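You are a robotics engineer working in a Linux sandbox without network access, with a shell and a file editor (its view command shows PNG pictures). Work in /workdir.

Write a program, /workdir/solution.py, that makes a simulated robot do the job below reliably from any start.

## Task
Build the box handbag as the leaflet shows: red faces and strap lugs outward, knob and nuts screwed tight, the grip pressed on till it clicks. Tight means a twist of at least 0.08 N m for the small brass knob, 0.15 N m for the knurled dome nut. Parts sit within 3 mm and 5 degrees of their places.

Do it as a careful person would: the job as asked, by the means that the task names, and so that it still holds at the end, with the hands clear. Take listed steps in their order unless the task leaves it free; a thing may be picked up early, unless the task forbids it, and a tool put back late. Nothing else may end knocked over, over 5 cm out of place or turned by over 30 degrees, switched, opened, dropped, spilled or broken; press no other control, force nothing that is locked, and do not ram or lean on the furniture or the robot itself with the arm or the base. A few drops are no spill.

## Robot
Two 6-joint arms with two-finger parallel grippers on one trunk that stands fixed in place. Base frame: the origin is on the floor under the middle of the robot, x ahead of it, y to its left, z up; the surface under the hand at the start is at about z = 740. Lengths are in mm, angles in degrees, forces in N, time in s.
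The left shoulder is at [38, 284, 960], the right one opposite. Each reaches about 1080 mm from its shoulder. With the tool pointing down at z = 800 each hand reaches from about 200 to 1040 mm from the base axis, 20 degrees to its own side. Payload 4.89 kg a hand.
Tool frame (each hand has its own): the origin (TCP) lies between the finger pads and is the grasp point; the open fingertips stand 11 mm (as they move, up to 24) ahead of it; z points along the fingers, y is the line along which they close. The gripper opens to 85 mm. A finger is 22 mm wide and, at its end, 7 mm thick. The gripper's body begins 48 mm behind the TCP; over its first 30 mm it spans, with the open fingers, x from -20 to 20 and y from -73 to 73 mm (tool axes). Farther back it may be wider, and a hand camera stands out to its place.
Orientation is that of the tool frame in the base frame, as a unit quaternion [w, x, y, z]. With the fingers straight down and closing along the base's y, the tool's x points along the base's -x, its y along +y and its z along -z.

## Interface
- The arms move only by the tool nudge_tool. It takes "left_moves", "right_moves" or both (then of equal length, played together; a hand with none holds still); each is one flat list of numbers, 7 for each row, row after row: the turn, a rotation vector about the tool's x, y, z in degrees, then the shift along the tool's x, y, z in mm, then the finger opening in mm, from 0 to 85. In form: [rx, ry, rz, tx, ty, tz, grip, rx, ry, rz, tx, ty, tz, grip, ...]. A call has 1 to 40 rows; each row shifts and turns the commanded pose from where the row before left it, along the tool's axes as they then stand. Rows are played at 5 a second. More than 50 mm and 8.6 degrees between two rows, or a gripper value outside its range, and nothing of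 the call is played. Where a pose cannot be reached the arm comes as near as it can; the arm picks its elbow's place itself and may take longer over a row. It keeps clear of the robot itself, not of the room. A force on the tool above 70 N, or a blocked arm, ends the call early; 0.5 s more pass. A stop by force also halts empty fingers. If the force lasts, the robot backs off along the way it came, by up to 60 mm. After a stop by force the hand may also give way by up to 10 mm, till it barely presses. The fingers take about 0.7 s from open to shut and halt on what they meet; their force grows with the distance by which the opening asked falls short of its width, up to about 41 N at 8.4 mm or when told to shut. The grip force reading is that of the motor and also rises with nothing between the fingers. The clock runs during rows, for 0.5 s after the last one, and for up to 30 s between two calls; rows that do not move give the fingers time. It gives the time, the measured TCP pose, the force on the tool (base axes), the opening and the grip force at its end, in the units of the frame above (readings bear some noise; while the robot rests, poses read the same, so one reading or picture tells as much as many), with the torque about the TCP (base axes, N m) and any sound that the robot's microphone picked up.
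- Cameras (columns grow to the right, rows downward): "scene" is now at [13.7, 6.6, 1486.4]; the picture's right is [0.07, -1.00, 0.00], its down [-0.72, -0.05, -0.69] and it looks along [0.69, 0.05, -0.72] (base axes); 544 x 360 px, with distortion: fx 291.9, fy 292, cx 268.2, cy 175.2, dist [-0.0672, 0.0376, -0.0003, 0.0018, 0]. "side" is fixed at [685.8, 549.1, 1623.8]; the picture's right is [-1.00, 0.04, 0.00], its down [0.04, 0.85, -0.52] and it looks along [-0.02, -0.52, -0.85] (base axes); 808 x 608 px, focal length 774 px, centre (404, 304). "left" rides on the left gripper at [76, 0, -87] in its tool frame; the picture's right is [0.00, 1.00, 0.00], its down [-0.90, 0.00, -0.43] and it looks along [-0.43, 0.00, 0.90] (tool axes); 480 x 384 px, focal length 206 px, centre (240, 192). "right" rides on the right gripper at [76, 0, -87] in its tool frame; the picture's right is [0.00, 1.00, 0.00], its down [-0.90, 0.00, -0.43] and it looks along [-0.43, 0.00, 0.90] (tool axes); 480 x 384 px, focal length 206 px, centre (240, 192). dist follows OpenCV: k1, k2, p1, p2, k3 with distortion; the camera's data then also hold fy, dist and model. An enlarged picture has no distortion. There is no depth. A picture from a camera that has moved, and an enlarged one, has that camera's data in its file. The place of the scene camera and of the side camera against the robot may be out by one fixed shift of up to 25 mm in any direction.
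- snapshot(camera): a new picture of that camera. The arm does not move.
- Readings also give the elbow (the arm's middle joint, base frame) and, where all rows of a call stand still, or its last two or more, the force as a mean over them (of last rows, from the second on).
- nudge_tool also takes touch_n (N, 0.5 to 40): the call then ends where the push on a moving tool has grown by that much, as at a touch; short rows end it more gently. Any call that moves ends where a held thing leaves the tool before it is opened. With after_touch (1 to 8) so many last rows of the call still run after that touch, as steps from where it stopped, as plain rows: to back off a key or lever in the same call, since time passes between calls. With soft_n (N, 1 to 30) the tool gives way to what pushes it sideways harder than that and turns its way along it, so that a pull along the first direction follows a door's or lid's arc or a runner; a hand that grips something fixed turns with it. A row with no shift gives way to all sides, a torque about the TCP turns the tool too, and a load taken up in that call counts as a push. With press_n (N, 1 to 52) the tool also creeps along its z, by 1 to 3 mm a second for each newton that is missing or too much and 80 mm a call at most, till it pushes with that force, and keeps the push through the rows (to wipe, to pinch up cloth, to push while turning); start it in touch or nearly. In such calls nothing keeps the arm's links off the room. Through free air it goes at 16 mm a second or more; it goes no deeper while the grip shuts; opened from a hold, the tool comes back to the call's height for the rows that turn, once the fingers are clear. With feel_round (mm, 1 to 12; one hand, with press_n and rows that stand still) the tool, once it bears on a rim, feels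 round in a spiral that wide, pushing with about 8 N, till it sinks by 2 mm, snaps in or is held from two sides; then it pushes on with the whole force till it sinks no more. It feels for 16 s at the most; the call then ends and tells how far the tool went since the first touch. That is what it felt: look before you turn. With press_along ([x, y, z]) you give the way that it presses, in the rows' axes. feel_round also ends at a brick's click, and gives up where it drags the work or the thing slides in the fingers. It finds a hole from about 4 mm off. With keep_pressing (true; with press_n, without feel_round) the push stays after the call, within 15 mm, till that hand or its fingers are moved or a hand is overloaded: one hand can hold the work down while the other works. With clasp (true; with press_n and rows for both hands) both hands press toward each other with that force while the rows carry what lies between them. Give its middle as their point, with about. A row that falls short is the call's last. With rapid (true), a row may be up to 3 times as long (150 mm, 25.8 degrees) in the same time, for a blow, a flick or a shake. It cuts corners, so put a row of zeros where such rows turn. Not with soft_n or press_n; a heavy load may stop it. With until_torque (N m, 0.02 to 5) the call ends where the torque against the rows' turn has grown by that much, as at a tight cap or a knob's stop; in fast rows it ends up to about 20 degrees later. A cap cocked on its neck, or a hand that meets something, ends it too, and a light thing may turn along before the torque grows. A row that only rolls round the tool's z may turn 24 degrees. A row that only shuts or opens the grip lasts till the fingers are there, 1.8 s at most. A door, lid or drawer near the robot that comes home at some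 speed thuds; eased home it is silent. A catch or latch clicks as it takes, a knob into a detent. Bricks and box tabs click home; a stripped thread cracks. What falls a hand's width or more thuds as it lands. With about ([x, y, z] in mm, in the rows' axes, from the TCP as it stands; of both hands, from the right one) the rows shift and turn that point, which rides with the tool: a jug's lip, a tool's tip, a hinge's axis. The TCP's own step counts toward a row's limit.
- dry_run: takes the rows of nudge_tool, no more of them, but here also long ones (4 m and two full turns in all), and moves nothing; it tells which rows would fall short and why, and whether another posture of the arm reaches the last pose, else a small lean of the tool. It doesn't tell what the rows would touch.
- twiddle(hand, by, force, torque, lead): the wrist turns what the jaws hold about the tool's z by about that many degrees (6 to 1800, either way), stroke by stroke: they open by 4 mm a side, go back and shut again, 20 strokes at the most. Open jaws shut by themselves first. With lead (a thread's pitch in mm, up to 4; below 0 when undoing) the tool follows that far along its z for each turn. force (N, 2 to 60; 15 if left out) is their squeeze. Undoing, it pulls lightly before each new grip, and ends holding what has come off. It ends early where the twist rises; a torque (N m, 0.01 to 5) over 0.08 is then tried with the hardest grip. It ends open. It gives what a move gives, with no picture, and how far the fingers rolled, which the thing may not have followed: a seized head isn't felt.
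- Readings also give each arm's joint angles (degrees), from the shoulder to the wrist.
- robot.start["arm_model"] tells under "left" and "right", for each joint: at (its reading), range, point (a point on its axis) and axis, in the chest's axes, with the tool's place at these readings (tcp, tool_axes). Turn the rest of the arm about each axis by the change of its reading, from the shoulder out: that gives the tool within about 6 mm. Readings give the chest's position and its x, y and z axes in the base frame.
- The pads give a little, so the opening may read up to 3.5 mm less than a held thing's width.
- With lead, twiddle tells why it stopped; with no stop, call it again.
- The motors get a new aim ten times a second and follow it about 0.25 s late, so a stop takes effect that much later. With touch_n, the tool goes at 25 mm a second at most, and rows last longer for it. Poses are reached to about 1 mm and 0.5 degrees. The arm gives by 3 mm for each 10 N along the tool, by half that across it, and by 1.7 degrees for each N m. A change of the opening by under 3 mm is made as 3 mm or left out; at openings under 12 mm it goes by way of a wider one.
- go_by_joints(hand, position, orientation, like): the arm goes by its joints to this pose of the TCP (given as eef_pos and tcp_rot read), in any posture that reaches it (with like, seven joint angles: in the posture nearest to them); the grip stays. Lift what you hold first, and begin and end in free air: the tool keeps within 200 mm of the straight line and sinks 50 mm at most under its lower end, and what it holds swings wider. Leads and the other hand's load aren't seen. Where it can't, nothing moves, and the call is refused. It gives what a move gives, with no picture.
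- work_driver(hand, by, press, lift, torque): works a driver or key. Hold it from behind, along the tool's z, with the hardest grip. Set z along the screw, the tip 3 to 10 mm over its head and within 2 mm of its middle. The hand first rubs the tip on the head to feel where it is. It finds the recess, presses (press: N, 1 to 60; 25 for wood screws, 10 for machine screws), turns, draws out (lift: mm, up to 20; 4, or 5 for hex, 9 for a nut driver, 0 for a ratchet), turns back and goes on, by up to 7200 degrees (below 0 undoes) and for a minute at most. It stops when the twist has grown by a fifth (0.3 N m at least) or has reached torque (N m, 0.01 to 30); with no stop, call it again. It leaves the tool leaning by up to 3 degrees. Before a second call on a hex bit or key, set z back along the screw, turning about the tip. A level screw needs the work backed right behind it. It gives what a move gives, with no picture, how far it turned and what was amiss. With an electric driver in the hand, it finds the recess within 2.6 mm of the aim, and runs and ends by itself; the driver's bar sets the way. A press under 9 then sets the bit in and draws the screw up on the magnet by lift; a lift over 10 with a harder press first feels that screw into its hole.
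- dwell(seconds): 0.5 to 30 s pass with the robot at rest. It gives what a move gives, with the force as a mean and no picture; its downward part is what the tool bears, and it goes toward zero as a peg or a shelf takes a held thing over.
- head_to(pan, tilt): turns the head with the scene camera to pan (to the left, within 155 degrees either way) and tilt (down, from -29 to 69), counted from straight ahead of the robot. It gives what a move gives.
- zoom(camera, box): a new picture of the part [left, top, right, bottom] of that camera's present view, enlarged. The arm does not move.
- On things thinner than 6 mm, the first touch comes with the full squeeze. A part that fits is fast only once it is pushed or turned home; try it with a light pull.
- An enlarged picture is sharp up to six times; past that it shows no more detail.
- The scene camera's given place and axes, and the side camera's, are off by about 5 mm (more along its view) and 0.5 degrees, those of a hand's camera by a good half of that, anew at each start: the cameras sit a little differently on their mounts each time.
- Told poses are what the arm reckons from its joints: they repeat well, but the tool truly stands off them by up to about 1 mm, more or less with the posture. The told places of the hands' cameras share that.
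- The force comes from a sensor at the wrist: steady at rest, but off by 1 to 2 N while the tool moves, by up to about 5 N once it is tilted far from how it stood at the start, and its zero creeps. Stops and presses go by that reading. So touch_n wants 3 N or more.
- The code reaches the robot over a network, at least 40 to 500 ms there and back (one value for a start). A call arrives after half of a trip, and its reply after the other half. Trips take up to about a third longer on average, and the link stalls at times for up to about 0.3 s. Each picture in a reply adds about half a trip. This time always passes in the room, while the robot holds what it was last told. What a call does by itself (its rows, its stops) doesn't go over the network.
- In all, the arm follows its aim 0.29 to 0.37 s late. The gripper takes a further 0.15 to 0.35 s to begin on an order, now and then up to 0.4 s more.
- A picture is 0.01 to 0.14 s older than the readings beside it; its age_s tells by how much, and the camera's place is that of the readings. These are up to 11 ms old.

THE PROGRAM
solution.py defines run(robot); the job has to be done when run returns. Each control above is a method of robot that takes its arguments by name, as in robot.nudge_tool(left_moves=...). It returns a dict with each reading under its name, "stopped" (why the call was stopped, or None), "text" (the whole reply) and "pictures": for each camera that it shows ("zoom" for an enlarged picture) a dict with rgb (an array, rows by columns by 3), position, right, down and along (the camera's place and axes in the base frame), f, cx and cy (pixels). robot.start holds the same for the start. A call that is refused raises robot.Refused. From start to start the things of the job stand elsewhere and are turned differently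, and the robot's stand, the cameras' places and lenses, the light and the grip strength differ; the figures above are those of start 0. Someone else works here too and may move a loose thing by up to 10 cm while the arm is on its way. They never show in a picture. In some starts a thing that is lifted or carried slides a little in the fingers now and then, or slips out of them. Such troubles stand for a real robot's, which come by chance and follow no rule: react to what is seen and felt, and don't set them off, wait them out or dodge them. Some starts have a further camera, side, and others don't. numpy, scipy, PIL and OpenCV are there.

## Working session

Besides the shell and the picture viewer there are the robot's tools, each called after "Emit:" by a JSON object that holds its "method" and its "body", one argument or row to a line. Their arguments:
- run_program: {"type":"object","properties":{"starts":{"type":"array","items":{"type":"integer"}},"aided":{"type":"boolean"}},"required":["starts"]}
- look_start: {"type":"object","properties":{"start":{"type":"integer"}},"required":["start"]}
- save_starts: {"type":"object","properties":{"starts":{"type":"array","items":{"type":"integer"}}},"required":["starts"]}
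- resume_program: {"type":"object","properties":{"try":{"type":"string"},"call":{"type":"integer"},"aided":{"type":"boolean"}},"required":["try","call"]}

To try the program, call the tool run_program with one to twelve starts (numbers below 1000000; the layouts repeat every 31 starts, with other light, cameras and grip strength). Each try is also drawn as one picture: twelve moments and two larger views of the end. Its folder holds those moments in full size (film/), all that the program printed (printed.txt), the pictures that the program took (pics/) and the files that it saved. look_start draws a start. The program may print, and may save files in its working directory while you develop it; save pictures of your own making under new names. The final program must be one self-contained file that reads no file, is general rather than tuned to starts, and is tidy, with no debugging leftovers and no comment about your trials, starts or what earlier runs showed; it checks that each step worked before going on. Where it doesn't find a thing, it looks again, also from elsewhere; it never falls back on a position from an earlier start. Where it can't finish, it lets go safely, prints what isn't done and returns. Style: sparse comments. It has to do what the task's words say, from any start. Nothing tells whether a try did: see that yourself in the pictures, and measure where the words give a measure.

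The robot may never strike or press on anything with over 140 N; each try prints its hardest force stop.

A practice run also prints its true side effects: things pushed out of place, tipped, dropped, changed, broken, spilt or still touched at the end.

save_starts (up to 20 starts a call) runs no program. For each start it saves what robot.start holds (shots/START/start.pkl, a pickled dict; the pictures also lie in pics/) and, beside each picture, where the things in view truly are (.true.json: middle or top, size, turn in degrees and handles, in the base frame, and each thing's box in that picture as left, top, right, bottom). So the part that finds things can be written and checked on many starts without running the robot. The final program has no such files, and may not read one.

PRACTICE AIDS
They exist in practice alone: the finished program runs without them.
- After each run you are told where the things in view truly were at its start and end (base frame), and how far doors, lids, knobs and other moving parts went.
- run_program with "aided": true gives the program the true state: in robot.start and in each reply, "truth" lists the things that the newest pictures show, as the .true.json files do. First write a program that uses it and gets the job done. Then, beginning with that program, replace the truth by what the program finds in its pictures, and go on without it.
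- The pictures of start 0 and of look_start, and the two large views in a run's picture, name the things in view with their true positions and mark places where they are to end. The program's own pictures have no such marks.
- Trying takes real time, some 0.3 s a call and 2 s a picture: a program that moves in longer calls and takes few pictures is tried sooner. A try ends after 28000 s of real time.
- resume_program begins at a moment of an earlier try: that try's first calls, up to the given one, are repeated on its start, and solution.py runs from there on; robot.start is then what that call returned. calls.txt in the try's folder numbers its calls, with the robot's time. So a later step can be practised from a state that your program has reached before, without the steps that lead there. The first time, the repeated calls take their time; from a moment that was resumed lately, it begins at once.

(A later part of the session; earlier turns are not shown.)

View /workdir/pics/m.png

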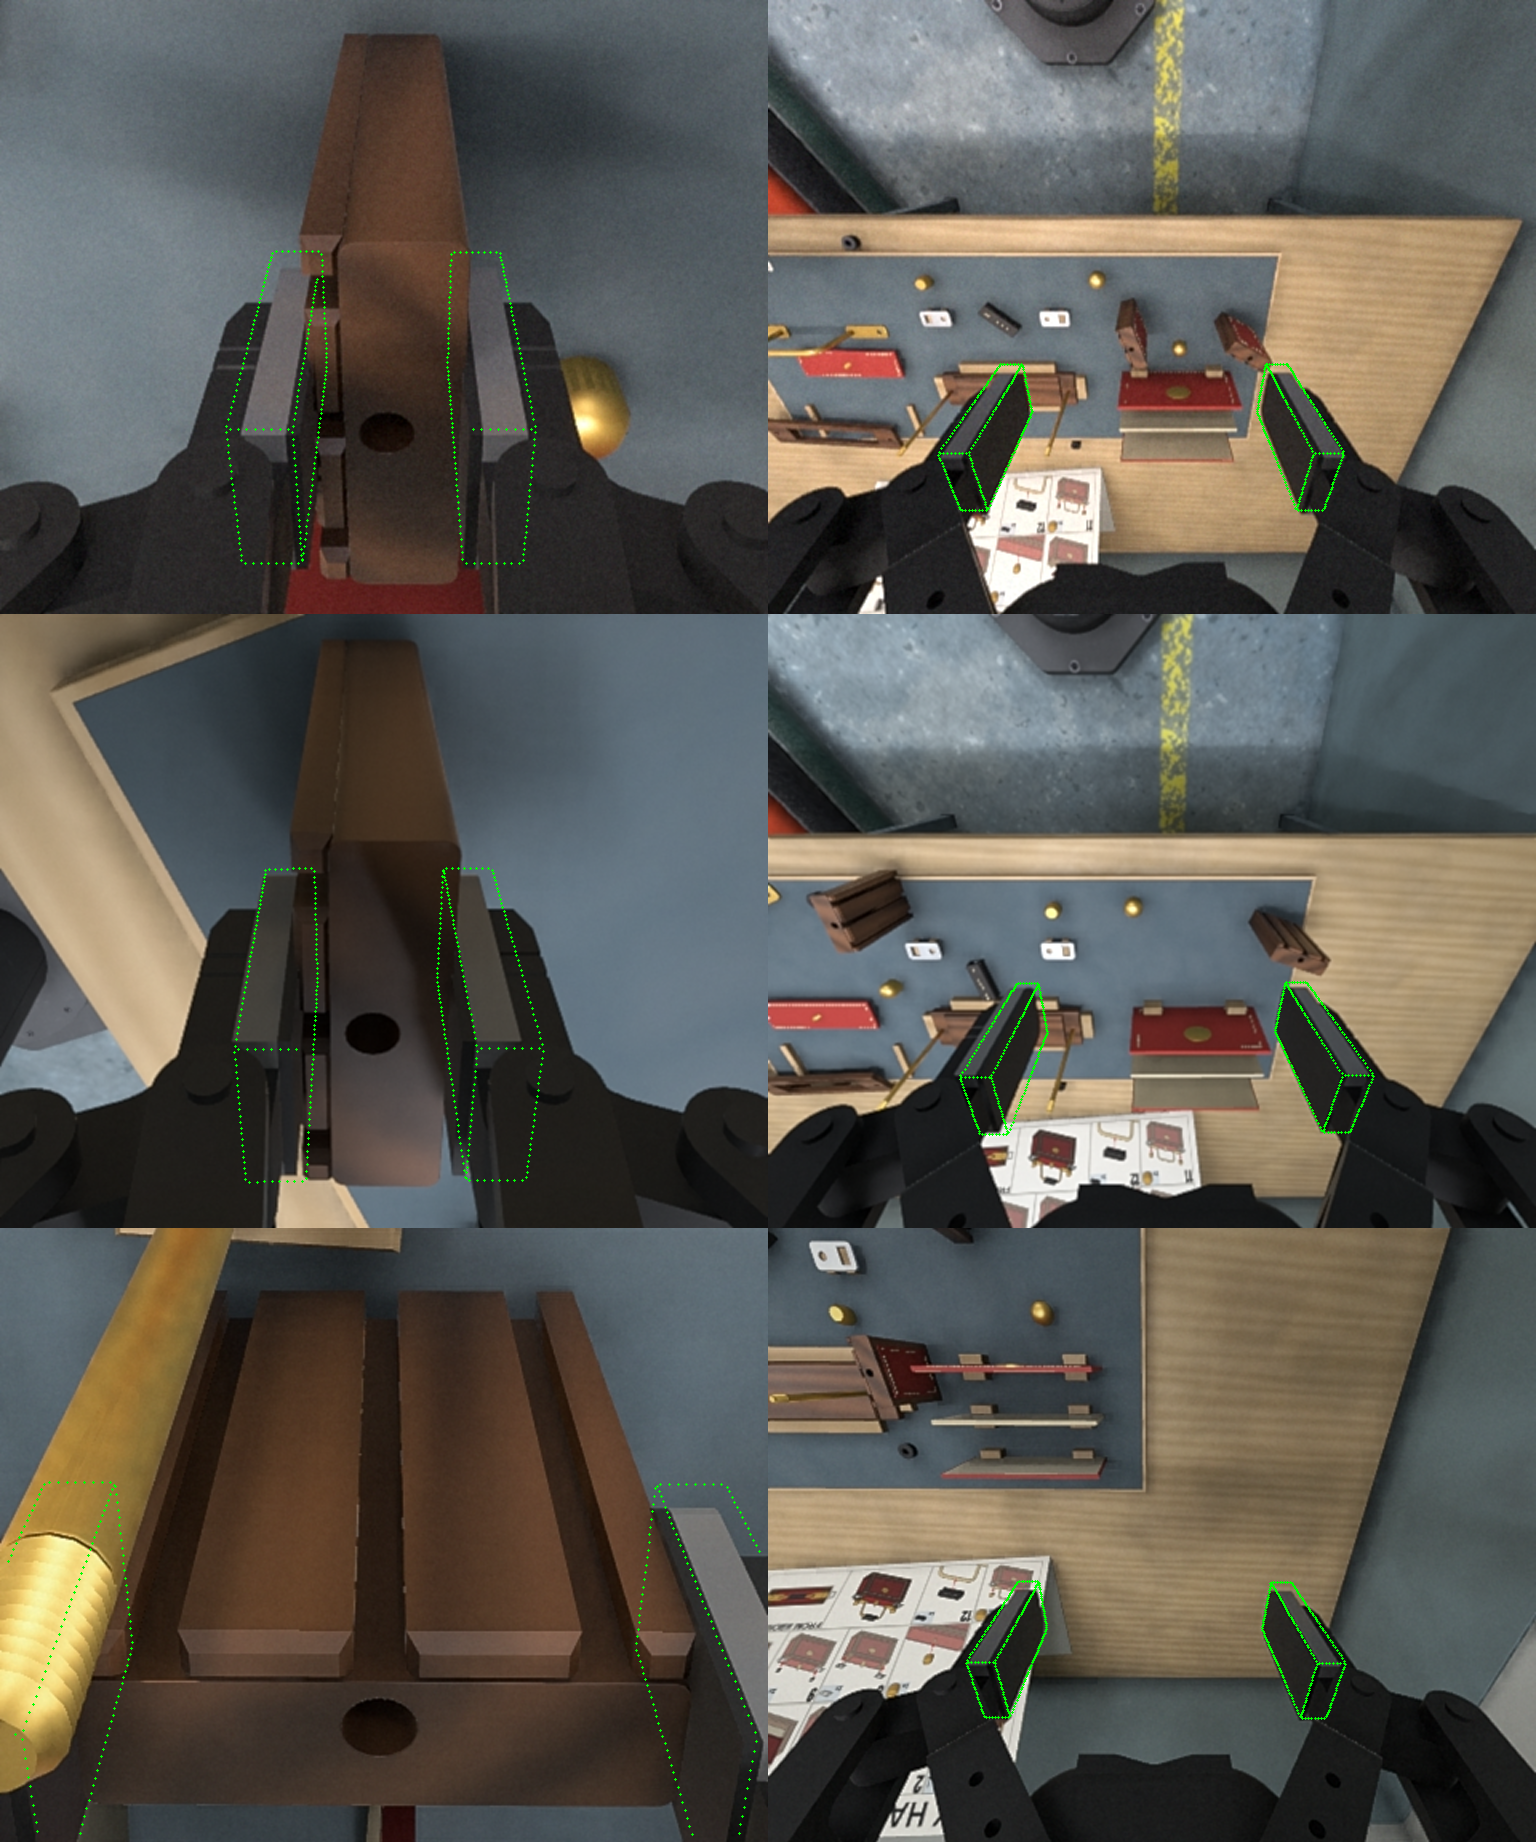

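```bash
cd /workdir; ls; wc -l dev/src/*.py dev/*.py; cat dev/src/10_geometry.py dev/src/20_shapes.py
```

```text
dev
pics
runs
shots
solution.py
start0
tools_ls.py
   238 dev/src/10_geometry.py
   182 dev/src/20_shapes.py
   155 dev/src/30_vision.py
   255 dev/src/40_finding.py
   191 dev/src/50_arm.py
   283 dev/src/60_planning.py
   514 dev/src/70_job.py
    33 dev/ba.py
     4 dev/build.py
    17 dev/cal0.py
    47 dev/cal1.py
    10 dev/cal2.py
   117 dev/dbg.py
    24 dev/det.py
    25 dev/e1.py
    28 dev/e2.py
    48 dev/lib0.py
    50 dev/m1.py
    15 dev/m2.py
    13 dev/mont.py
    31 dev/off.py
    48 dev/opt.py
    24 dev/opt2.py
    21 dev/ortho.py
    39 dev/prof.py
     8 dev/show.py
     4 dev/sv.py
    14 dev/t_cal.py
    26 dev/x.py
  2464 total
"""Builds the box handbag: finds each part by fitting its shape to pictures, then sets it in by sight and touch."""
import itertools
from functools import lru_cache, partial, reduce

import cv2
import numpy as np
from scipy.spatial import ConvexHull
from scipy.spatial.transform import Rotation

X, Y, Z = np.eye(3)


# ---------------------------------------------------------------- geometry

def unit(v):
    return v / np.linalg.norm(v, axis=-1, keepdims=True)


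def frame(at=(0, 0, 0), turn=(0, 0, 0)):
    """Rigid transform from a place and a rotation vector in degrees."""
    T = np.eye(4)
    T[:3, :3] = Rotation.from_rotvec(np.array(turn, float), degrees=True).as_matrix()
    T[:3, 3] = at
    return T


def inv(T):
    U = np.eye(4)
    U[:3, :3] = T[:3, :3].T
    U[:3, 3] = -T[:3, :3].T @ T[:3, 3]
    return U


def apply(T, points):
    return np.asarray(points, float) @ T[:3, :3].T + T[:3, 3]


def raised(T, height):
    return frame((0, 0, height)) @ T


def turn_of(T):
    return Rotation.from_matrix(T[:3, :3]).as_rotvec(degrees=True)


def rigid(T):
    """The same pose without rounding errors in its axes."""
    return frame(T[:3, 3], turn_of(T))


def gap(A, B):
    """Distance and angle between two poses."""
    return np.linalg.norm(A[:3, 3] - B[:3, 3]), np.linalg.norm(turn_of(inv(A) @ B))


def tipped(T, start, end, about):
    """Pose T turned about a point so that the direction `start` comes to lie along `end`."""
    axis = np.cross(start, end) if angle(start, end) < 179.9 else np.cross(start, np.eye(3)[np.abs(start).argmin()])
    return frame(about, axis / (np.linalg.norm(axis) + 1e-12) * angle(start, end)) @ frame(-np.asarray(about)) @ T


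def angle(a, b):
    return np.degrees(np.arccos(np.clip(unit(a) @ unit(b), -1, 1)))


def outline(length, width, radius=0.0, x=0.0, y=0.0):
    """Rectangle with rounded corners."""
    arc = np.linspace(0, np.pi / 2, 5 if radius else 1)
    corners = [(1, 1), (-1, 1), (-1, -1), (1, -1)]
    return np.array([(x + a * (length / 2 - radius) + radius * np.cos(t + k * np.pi / 2),
                      y + b * (width / 2 - radius) + radius * np.sin(t + k * np.pi / 2))
                     for k, (a, b) in enumerate(corners) for t in arc])


def circle(radius, x=0.0, y=0.0, n=24):
    t = np.arange(n) * 2 * np.pi / n
    return np.c_[x + radius * np.cos(t), y + radius * np.sin(t)]


def stack(*layers):
    """Points of outlines, each given with its height."""
    return np.vstack([np.c_[shape, np.full(len(shape), z)] for shape, z in layers])


def prism(shape, z0, z1):
    return stack((shape, z0), (shape, z1))


def slab(length, width, z0, z1, radius):
    """Plate with all edges rounded."""
    insets = radius * np.array([(0, 1), (0.3, 0.3), (0.9, 0)])
    return stack(*[(outline(length - 2 * a, width - 2 * a, radius - a), z) for a, b in insets for z in (z0 + b, z1 - b)])


def box(xs, ys, zs):
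    return np.array(list(itertools.product(xs, ys, zs)), float)


def lathe(profile, x=0.0, y=0.0):
    return stack(*[(circle(r, x, y), z) for r, z in profile])


def tube(a, b, radius):
    a, b = np.array(a, float), np.array(b, float)
    ring = circle(radius, n=16) @ np.array([Y, np.cross(unit(b - a), Y)])
    return np.vstack([a + ring, b + ring])


class Solid:
    """Convex piece of one colour. Its edges count as outline, and where sharp also as creases."""

    def __init__(self, points, colour, creases=True, seen=True):
        hull = ConvexHull(points)
        self.points, self.colour = points[hull.vertices], colour
        _, first, face = np.unique(hull.equations.round(4) + 0.0, axis=0, return_index=True, return_inverse=True)
        self.planes = hull.equations[first]
        self.triangles, self.normals = points[hull.simplices], hull.equations[:, :3]
        self.edges, self.seen = [], seen
        for i, neighbours in enumerate(hull.neighbors):
            for k, j in enumerate(neighbours):
                if i < j and face[i] != face[j]:
                    a, b = points[np.delete(hull.simplices[i], k)]
                    m, n = self.normals[i], self.normals[j]
                    self.edges.append((a, b, m, n, creases and m @ n < 0.75))

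    def depth(self, points):
        """Roughly the distance of points from the solid; below zero inside it."""
        return (points @ self.planes[:, :3].T + self.planes[:, 3]).max(axis=1)

    def hit(self, eye, points, grow=0.0):
        """At what share of the way from the eye to each point a ray enters the solid; infinite if it passes by."""
        start = self.planes[:, :3] @ eye + self.planes[:, 3] - grow
        slope = (points - eye) @ self.planes[:, :3].T
        t = -start / np.where(np.abs(slope) < 1e-9, 1e-9, slope)
        enter = np.where(slope < 0, t, 0).max(axis=-1, initial=0)
        leave = np.where(slope >= 0, t, np.inf).min(axis=-1)
        return np.where((enter < leave) & (start > 0).any(), enter, np.inf)


class Shape:
    """Solids and marks (closed lines on a face: holes, windows), sampled along their edges and over their faces."""

    def __init__(self, solids, marks=(), holes=(), step=1.5, weight=1.0):
        self.solids = solids
        self.corners = np.vstack([s.points for s in solids])
        low, high = self.corners.min(axis=0), self.corners.max(axis=0)
        self.middle, self.size = (low + high) / 2, high - low
        self.radius = np.linalg.norm(self.corners - self.middle, axis=1).max()
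        self.bounds = np.array([[s.points.min(axis=0) for s in solids], [s.points.max(axis=0) for s in solids]])
        edges = [edge + (i,) for i, s in enumerate(solids) if s.seen for edge in s.edges]
        for line, normal in marks:
            edges += [(a, b, normal, normal, True, -1) for a, b in zip(line, np.roll(line, 1, axis=0))]
        rows = [np.zeros((0, 15))]
        for a, b, m, n, sharp, owner in edges:
            length = np.linalg.norm(b - a)
            count = max(1, round(length / step))
            t = (np.arange(count)[:, None] + 0.5) / count
            rest = np.r_[(b - a) / length, m, n, sharp, length / count, owner]
            rows.append(np.c_[a + t * (b - a), np.tile(rest, (count, 1))])
        rows = np.vstack(rows)
        rows = rows[self._exposed(rows[:, :3], np.where(rows[:, 14] < 0, np.nan, rows[:, 14]))]
        self.edge, self.tangent, self.left, self.right = np.split(rows[:, :12], 4, axis=1)
        self.sharp, self.length = rows[:, 12] > 0, rows[:, 13] * weight
        self._sample_faces(holes)
        wires = np.vstack([np.linspace(a, b, 2 + int(np.linalg.norm(b - a) / 3)) for s in solids for a, b, *_ in s.edges])
        self.wires = wires[np.unique((wires / 2).round(), axis=0, return_index=True)[1]]

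    def _exposed(self, points, owner):
        free = np.ones(len(points), bool)
        for i, solid in enumerate(self.solids):
            free &= (owner == i) | np.isnan(owner) | (solid.depth(points) > 0.1)
        return free

    def _sample_faces(self, holes, count=900):
        random = np.random.default_rng(0)
        triangles = np.vstack([s.triangles for s in self.solids])
        owner = np.concatenate([[i] * len(s.triangles) for i, s in enumerate(self.solids)])
        area = np.linalg.norm(np.cross(triangles[:, 1] - triangles[:, 0], triangles[:, 2] - triangles[:, 0]), axis=1)
        pick = random.choice(len(area), count, p=area / area.sum())
        points = np.einsum('nk,nkd->nd', random.dirichlet([1, 1, 1], count), triangles[pick])
        normals = np.vstack([s.normals for s in self.solids])[pick]
        keep = self._exposed(points + 0.12 * normals, owner[pick])
        for hole in holes:
            keep &= Solid(hole, None, seen=False).depth(points) > 0.5
        self.face, self.normal = points[keep], normals[keep]
        self.colour = np.array([self.solids[i].colour for i in owner[pick][keep]])


class Body:
    """A shape at a pose."""

    def __init__(self, kind, pose, shape=None):
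        self.kind, self.pose = kind, pose
        self.shape = shape or shape_of(kind)

    @property
    def middle(self):
        return apply(self.pose, self.shape.middle)

    def hides(self, eye, points, grow):
        back = inv(self.pose)
        eye, points = apply(back, eye), apply(back, points)
        hidden, ray = np.zeros(len(points), bool), points - eye
        low, high = self.shape.bounds - eye + np.array([-1, 1])[:, None, None] * max(grow, 0)
        a, b = low[..., None] / (ray.T + 1e-9), high[..., None] / (ray.T + 1e-9)
        near = np.maximum(np.minimum(a, b).max(axis=1), 0) < np.minimum(np.maximum(a, b).min(axis=1), 1)
        for k in np.flatnonzero(near.any(axis=1)):
            hidden[near[k]] |= self.shape.solids[k].hit(eye, points[near[k]], grow) < 1
        return hidden

    @property
    def corners(self):
        return apply(self.pose, self.shape.corners)

    def at(self, pose):
        return Body(self.kind, pose, self.shape)

    def distance(self, points, enough=30.0):
        """Roughly the least distance from any of the points to the body, if it is under `enough`."""
        points = apply(inv(self.pose), points)
        points = points[(np.abs(points - self.shape.middle) - self.shape.size / 2).max(axis=1) < enough]
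        return min(s.depth(points).min(initial=enough) for s in self.shape.solids) if len(points) else enough


def clearance(bodies, others, enough=30.0):
    """Roughly the least gap between two sets of bodies, if it is under `enough`; below zero where they overlap."""
    for a in bodies:
        wires = apply(a.pose, a.shape.wires)
        for b in others:
            if np.linalg.norm(a.middle - b.middle) < a.shape.radius + b.shape.radius + enough:
                enough = b.distance(wires, enough)
                if b.shape.radius < 200:
                    enough = a.distance(apply(b.pose, b.shape.wires), enough)
            if enough < -2:
                return enough
    return enough


# ---------------------------------------------------------------- the kit
# Parts have their origin on their underside and x along the bag, as they sit in it.

MAT, PINE, WALNUT, RED, BRASS, BLACK, WHITE, CREAM = range(8)
TABLE_Z, BOARD_THICKNESS = 740.0, 9.0
ROD_X, ROD_TOP = 88.0, 133.0
RACK_X, RACK_YS = 250.0, (25.0, -25.0, -75.0)
ROUND, SCREWED, PANELS = ('collar', 'knob', 'nut'), ('knob', 'nut'), ('divider', 'badge', 'pocket')
REVERSIBLE, FASTENED = ('divider', 'rim', 'top', 'handle', 'grip'), ('knob', 'nut', 'grip')


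def bore(radius, z0, z1, x=0.0):
    return [(stack((circle(radius, x, n=16), z1)), Z), (stack((circle(radius, x, n=16), z0)), -Z)]


def seam(length, width, face):
    """Both edges of a rectangle of stitches, in the xy plane of the frame `face`."""
    return [(apply(face, stack((outline(length + d, width + d), 0))), face[:3, 2]) for d in (-1.1, 1.1)]


def block(length, width, height, x, y):
    side, top = outline(length, width, 0, x, y), outline(length - 1, width - 1, 0, x, y)
    return Solid(stack((side, 0), (side, height - 1), (top, height - 0.2)), PINE, creases=False)


def fittings_shape():
    """The jig, the rack and the rests on the board."""
    solids = []
    for s in (-1, 1):
        solids += [block(140, 13, 12, 0, 37 * s), block(13, 40, 12, 106 * s, 0), block(8, 64, 8, -250 + 80 * s, -70),
                   block(8, 20, 8, 70 * s, 120), block(8, 20, 8, 90 * s, 120)]
        solids += [block(19, 9.5, 17, RACK_X + 52 * s, y + d) for y in RACK_YS for d in (-7.3, 7.3)]
    return Shape(solids, step=4)


def board_shape():
    """The origin lies under the middle of the bag."""
    plate = Solid(prism(outline(760, 330, y=45), -BOARD_THICKNESS, 0), MAT, creases=False)
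    label = Solid(box((-362, -280), (180, 199), (-1, 0.1)), WHITE, seen=False)
    return Shape([plate, label] + shape_of('fittings').solids, [(stack((outline(752, 322, y=45), 0)), Z)], step=4)


def base_shape():
    step = stack((outline(155.2, 56), 16), (outline(155.2, 56), 20), (outline(152.4, 53.2), 21.4))
    return Shape([Solid(slab(196, 58, 4, 16.4, 2), WALNUT, seen=False), Solid(step, WALNUT, seen=False)]
                 + [Solid(lathe([(2.95, 16), (2.95, ROD_TOP - 2)], x), BRASS, creases=False) for x in (-ROD_X, ROD_X)], step=2)


def tips_shape():
    """The ends of the two rods: the sharpest marks of where the bag stands."""
    cone = [(3, ROD_TOP - 3), (3, ROD_TOP - 1.7), (2, ROD_TOP)]
    return Shape([Solid(lathe(cone, x), BRASS, creases=False) for x in (-ROD_X, ROD_X)],
                 [(stack((circle(2, x), ROD_TOP)), Z) for x in (-ROD_X, ROD_X)], step=0.5, weight=12)


def end_shape():
    solids = [Solid(prism(outline(15.3, 58, 2, 2.15), 0, 82), WALNUT), Solid(box((9.8, 10.2), (-22, 22), (6.4, 75.6)), RED)]
    for width, y in ((5.5, -26.25), (16, -10.5), (16, 10.5), (5.5, 26.25)):
        rib, tip = outline(4.5, width, 0, -7.75, y), outline(2.9, width - 1.6, 0, -7.75, y)
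        solids.append(Solid(stack((rib, 0), (rib, 80), (tip, 82)), WALNUT))
    return Shape(solids, bore(3.5, 0, 82) + seam(62, 38, frame((10.2, 0, 41), (0, 90, 0))))


def divider_shape():
    return Shape([Solid(box((-82, 82), (-2, 2), (0, 68)), CREAM)], step=2)


def panel_shape(patch, colour):
    """Its red face, with the seam and the badge or pocket, looks along y."""
    def upright(shape, y, z):
        return np.c_[shape[:, 0], np.full(len(shape), y), shape[:, 1] + z]

    shape, z = patch
    return Shape([Solid(box((-82, 82), (-2, 2), (0, 76)), RED),
                  Solid(box((-81.5, 81.5), (-2.05, -2), (0.5, 75.5)), CREAM, seen=False),
                  Solid(np.vstack([upright(shape, y, z) for y in (2, 2.4)]), colour, seen=False)],
                 [(upright(shape, 2.45, z), Y)] + seam(144, 64, frame((0, 2, 38), (-90, 0, 0))), step=2)


def badge_shape():
    return panel_shape((circle(1) * (16.5, 11.5), 51), BRASS)


def pocket_shape():
    return panel_shape((outline(72, 40), 33), RED)


def rim_shape():
    window = outline(132.5, 34)
    marks = [(stack((window, 8)), Z), (stack((window, 0)), -Z)] + bore(3.5, 0, 8, -ROD_X) + bore(3.5, 0, 8, ROD_X)
    return Shape([Solid(prism(outline(196, 58, 3), 0, 8), WALNUT)], marks, [prism(window, -1, 9)], step=2)


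def top_shape():
    return Shape([Solid(slab(144, 46, 5, 11, 1.5), RED, creases=False),
                  Solid(prism(outline(131, 32.5), 0, 5), CREAM, seen=False),
                  Solid(lathe([(2.5, 11), (2.5, 16.6), (1.65, 18)]), BRASS, creases=False)],
                 [(stack((circle(1.65), 18)), Z)] + seam(137, 38.2, frame((0, 0, 11))), step=1)


def lug_shape():
    slot = outline(9.2, 14, 0, 20.5)
    return Shape([Solid(prism(outline(38.7, 22, 4, 10.65), 0, 4), WHITE)],
                 [(stack((slot, 4)), Z), (stack((slot, 0)), -Z)] + bore(3.5, 0, 4),
                 [prism(slot, -1, 5), prism(circle(3.5), -1, 5)], step=1)


def handle_shape():
    path = [(48.3, 4)] + [(32.3 + 16 * np.cos(t), 40.3 + 16 * np.sin(t)) for t in np.linspace(0, np.pi / 2, 4)]
    solids, marks = [Solid(tube((-32.3, 0, 56.3), (32.3, 0, 56.3), 3.9), BRASS, creases=False)], []
    for s in (-1, 1):
        solids += [Solid(tube((s * a[0], 0, a[1]), (s * b[0], 0, b[1]), 3.9), BRASS, creases=False)
                   for a, b in zip(path, path[1:])]
        solids.append(Solid(prism(outline(55.4, 20, 5, s * 70.3), 0, 4), BRASS))
        marks += bore(3.7, 0, 4, s * ROD_X)
    return Shape(solids, marks)


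def grip_shape():
    back = stack((outline(56, 18, 2), 11.3), (outline(56, 18, 2), 14), (outline(55, 17, 1.5), 15.4), (outline(52, 14, 0.5), 16))
    lips = [stack((outline(56, 2.5, y=y), 0), (outline(56, 4.75, y=y), 0.8), (outline(56, 4.75, y=y), 11.3))
            for y in (-6.6, 6.6)]
    return Shape([Solid(p, BLACK, creases=False) for p in [back] + lips], [(stack((outline(51, 1), 16)), Z)], step=1)


def nut_shape():
    dome = [(2 + 8.4 * np.cos(t), 11 + 8 * np.sin(t)) for t in np.linspace(0, np.pi / 2, 6)]
    return Shape([Solid(lathe([(10.4, 0)] + dome), BRASS, creases=False)], bore(3.5, 0, 19)[1:], step=1)


def knob_shape():
    return Shape([Solid(lathe([(8.9, 0), (8.9, 12), (6.1, 16)]), BRASS)], bore(2.5, 0, 16)[1:], step=1)


def collar_shape():
    return Shape([Solid(lathe([(7.8, 0), (8.6, 0.8), (8.6, 9.2), (7.8, 10)]), BLACK, creases=False)], bore(3.5, 1, 9), step=1)


def table_shape():
    """The table, in the board's frame."""
    return Shape([Solid(box((-660, 660), (-500, 250), (-60, -BOARD_THICKNESS)), PINE, seen=False)], step=20)


def leaflet_shape():
    """The leaflet's card, leaning back along x from its lower edge."""
    return Shape([Solid(apply(frame(turn=(0, 30, 0)), box((0, 2), (-212, 212), (0, 305))), WHITE),
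                  Solid(box((3, 200), (-212, 212), (0, 2)), WHITE, seen=False)], step=8)


def link_shape():
    ball = [(62 * np.cos(t), 62 * np.sin(t)) for t in np.radians((-70, -25, 25, 70))]
    return Shape([Solid(stack(*[(circle(r, n=8), z) for r, z in ball]), WHITE, seen=False)])


@lru_cache(None)
def shape_of(kind):
    return globals()[kind + '_shape']()


def fingertip(opening):
    """How far the fingertips stand ahead of the TCP."""
    return np.sqrt(60 ** 2 - (opening / 2 - 5) ** 2) - 35.6


@lru_cache(None)
def gripper_shape(opening):
    half, tip = opening / 2, fingertip(opening)
    pieces = [box((-20, 20), (-38, 38), (-80, -48)), prism(circle(39, n=12), -230, -72),
              box((35, 97), (-16, 16), (-125, -92)), box((-62, -35), (-16, 16), (-125, -80))]
    for s in (-1, 1):
        pieces += [np.vstack([box((-11, 11), (s * half, s * (half + 7.5)), (tip,)),
                              box((-11, 11), (s * half, s * (half + 14)), (tip - 38,))]),
                   np.vstack([box((-14, 14), (s * (half + 1), s * (half + 18)), (tip - 36,)),
                              box((-20, 20), (s * (half + 1), s * (half + 32)), (tip - 46,)),
                              box((-20, 20), (s * 8, s * min(half + 54, 74)), (-80, -92))])]
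    return Shape([Solid(p, BLACK, seen=False) for p in pieces])


def gripper(pose, opening):
    return Body('gripper', pose, gripper_shape(int(round(opening))))
```

```bash
cd /workdir; cat dev/src/30_vision.py
```

```text
# ---------------------------------------------------------------- pictures

class View:
    """An enlarged picture. `fix` is the correction of its camera's told pose; `hands` are the grippers in it."""

    def __init__(self, picture, camera, fix=np.eye(4), hands=()):
        self.camera, self.fix, self.hands = camera, fix, list(hands)
        self.told = camera_pose(picture)
        self.f, self.centre = picture['f'], np.array([picture['cx'], picture['cy']]) - 0.5
        self.rgb = picture['rgb']
        self.size = np.array(self.rgb.shape[1::-1])
        self.tone = cv2.GaussianBlur(np.sqrt(self.rgb.astype(np.float32) + 4) * 16, (0, 0), 0.8)
        self.classes = None

    @property
    def pose(self):
        return self.told @ self.fix

    @property
    def eye(self):
        return self.pose[:3, 3]

    def project(self, points):
        """Pixels and pixels per mm."""
        local = apply(inv(self.pose), points)
        scale = self.f / np.maximum(local[..., 2], 1e-3)
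        return local[..., :2] * scale[..., None] + self.centre, scale

    def inside(self, pixels, margin=0):
        return ((pixels >= margin) & (pixels <= self.size - 1 - margin)).all(axis=-1)

    def ground(self, pixels, z):
        rays = np.c_[(np.atleast_2d(pixels) - self.centre) / self.f, np.ones(np.size(pixels) // 2)] @ self.pose[:3, :3].T
        return self.eye + rays * ((z - self.eye[2]) / rays[:, 2:])

    def unhidden(self, body, points, others):
        """Which points on a body's surface show in the picture."""
        free, ray = self.inside(self.project(points)[0], 3), body.middle - self.eye
        others = [body] + [b for b in others if b is not body] + self.hands
        middles = np.array([b.middle for b in others]) - self.eye
        aside = np.linalg.norm(middles - np.clip(middles @ ray / (ray @ ray), 0, 1)[:, None] * ray, axis=1)
        for other, distance in zip(others, aside):
            if distance < body.shape.radius + other.shape.radius and free.any():
                free[free] = ~other.hides(self.eye, points[free], 0.6 if other in self.hands else -0.15)
        return free

    def edges(self, body, others):
        """Indices of the body's edge samples that show."""
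        shape = body.shape
        sight = unit(apply(inv(body.pose), self.eye) - shape.edge)
        a, b = (sight * shape.left).sum(axis=1), (sight * shape.right).sum(axis=1)
        shown = ((a > 0) != (b > 0)) | (shape.sharp & (np.minimum(a, b) > 0.1))
        index = np.flatnonzero(shown & (np.abs((sight * shape.tangent).sum(axis=1)) < 0.97))
        return index[self.unhidden(body, apply(body.pose, shape.edge[index]), others)]

    def trace(self, body, index):
        points = apply(body.pose, body.shape.edge[index])
        pixels, scale = self.project(points)
        along = unit(self.project(points + 0.1 * body.shape.tangent[index] @ body.pose[:3, :3].T)[0] - pixels)
        return points, pixels, scale, along, along[:, ::-1] * [1, -1]

    def slide(self, body, index, reach):
        """Like match, but all the edge samples shift together to where the most edges lie."""
        points, pixels, scale, _, across = self.trace(body, index)
        stride = max(1.0, reach * scale.mean() / 12)
        smooth = cv2.GaussianBlur(self.tone, (0, 0), 0.5 * stride)
        slopes = [cv2.Sobel(smooth, cv2.CV_32F, *d, scale=stride / 4) for d in ((1, 0), (0, 1))]
        steps = np.arange(-12, 13) * reach * scale.mean() / 12
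        shifts = np.array(list(itertools.product(steps, steps)))
        some = slice(None, None, 1 + len(index) // 300)
        places = (pixels[some, None] + shifts).astype(np.float32)
        slope = sum(cv2.remap(s, places, None, cv2.INTER_LINEAR) * across[some, k, None, None] for k, s in enumerate(slopes))
        slope = (slope ** 2).sum(axis=2)
        score = body.shape.length[index][some] @ (slope / (slope + 20.0 ** 2))
        best = shifts[(score * (1 - 0.1 * (shifts ** 2).sum(axis=1) / steps[0] ** 2)).argmax()]
        return points, across, across @ best / scale, np.ones(len(index)), np.full(len(index), 2.0)

    def match(self, body, index, reach):
        """For edge samples: their direction across in the picture, and how far (mm) the likeliest edge lies that way."""
        points, pixels, scale, along, across = self.trace(body, index)
        span = max(reach * scale.mean(), 1.2)
        stride = max(1.0, span / 8)
        steps = np.arange(-np.ceil(2 * span / stride) - 2, np.ceil(2 * span / stride) + 3) * stride
        line = pixels[:, None] + steps[:, None] * across[:, None]
        profile = sum(cv2.remap(self.tone, (line + k * along[:, None]).astype(np.float32), None, cv2.INTER_LINEAR,
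                                borderMode=cv2.BORDER_REPLICATE) for k in (-2, 0, 2)) / 3
        slope = np.linalg.norm(profile[:, 2:] - profile[:, :-2], axis=2)
        before, peak, after = slope[:, :-2], slope[:, 1:-1], slope[:, 2:]
        where = steps[2:-2] + stride * 0.5 * (after - before) / np.maximum(2 * peak - before - after, 1e-3)
        strength = np.where((peak >= before) & (peak > after), peak ** 2 / (peak ** 2 + 12.0 ** 2), 0)
        best = (strength * peak ** 0.3 * np.exp(-0.5 * (where / span) ** 2)).argmax(axis=1)
        rows = np.arange(len(index))
        strength = strength[rows, best]
        return points, across, np.where(strength > 0, where[rows, best], 0) / scale, strength, span / scale


def camera_pose(picture):
    T = frame(picture['position'])
    T[:3, :3] = Rotation.from_matrix(np.array([picture['right'], picture['down'], picture['along']]).T).as_matrix()
    return T


def twist_rows(push, points, T):
    """How shifts (mm) and turns (degrees) of frame T, in its own axes, move points along the directions `push`."""
    return np.c_[push @ T[:3, :3], np.radians(np.cross(points - T[:3, 3], push)) @ T[:3, :3]]


FREE = (30, 30, 30, 20, 20, 20)


def fit(bodies, views, others=(), search=0, reaches=(3, 2, 1.2, 0.7, 0.4), spread=FREE, axes=None, cameras=None):
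    """Moves bodies as one till their edges lie on those in the views; returns the share of edges that agree.

    It first searches `search` mm round, then matches edges within `reaches`.
    `spread` is how far they may be off (mm, degrees) in the frame `axes`, else in the base's axes about their middle.
    `cameras` names the cameras whose mounts are fitted too, each with its spread."""
    cameras = cameras or {}
    scene = list(others) + [b for b in bodies if b not in others]
    prior = 1 / (np.concatenate([spread, *cameras.values()]) + 1e-4) ** 2
    moved = np.zeros(len(prior))
    agree = total = 0.0
    stages = [(View.slide, search), (View.slide, search / 2)] * bool(search) + [(View.match, r) for r in reaches]
    looked = np.inf
    for measure, reach in stages:
        if np.abs(moved - looked).max() > 0.7:
            shown, looked = [(body, view, view.edges(body, scene)) for body in bodies for view in views], moved.copy()
        for _ in range(2 if measure is View.match else 1):
            H, g = np.diag(prior), -prior * moved
            agree = total = 0.0
            pivot = frame(bodies[0].middle) if axes is None else axes
            for body, view, index in shown:
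                if len(index) < 8:
                    continue
                points, across, off, strength, span = measure(view, body, index, reach)
                local = apply(inv(view.pose), points)
                push = np.c_[across, -(across * local[:, :2]).sum(axis=1) / local[:, 2]] @ view.pose[:3, :3].T
                J = np.hstack([twist_rows(push, points, pivot)]
                              + [twist_rows(push, points, view.pose) * -float(name == view.camera) for name in cameras])
                length = body.shape.length[index]
                weight = 0.25 * length * strength / (span ** 2 * 0.35 + off ** 2)
                H, g = H + J.T @ (J * weight[:, None]), g + J.T @ (weight * off)
                agree += (length * np.minimum(1, 2 * strength) * np.exp(-0.5 * (off / span) ** 2)).sum()
                total += length.sum()
            step = np.linalg.solve(H, g)
            moved += step
            motion, *mounts = [frame(s[:3], s[3:]) for s in step.reshape(-1, 6)]
            for body in bodies:
                body.pose = rigid(pivot @ motion @ inv(pivot) @ body.pose)
            for name, mount in zip(cameras, mounts):
                for view in views:
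                    if view.camera == name:
                        view.fix = view.fix @ mount
    return agree / (total + 10)
```

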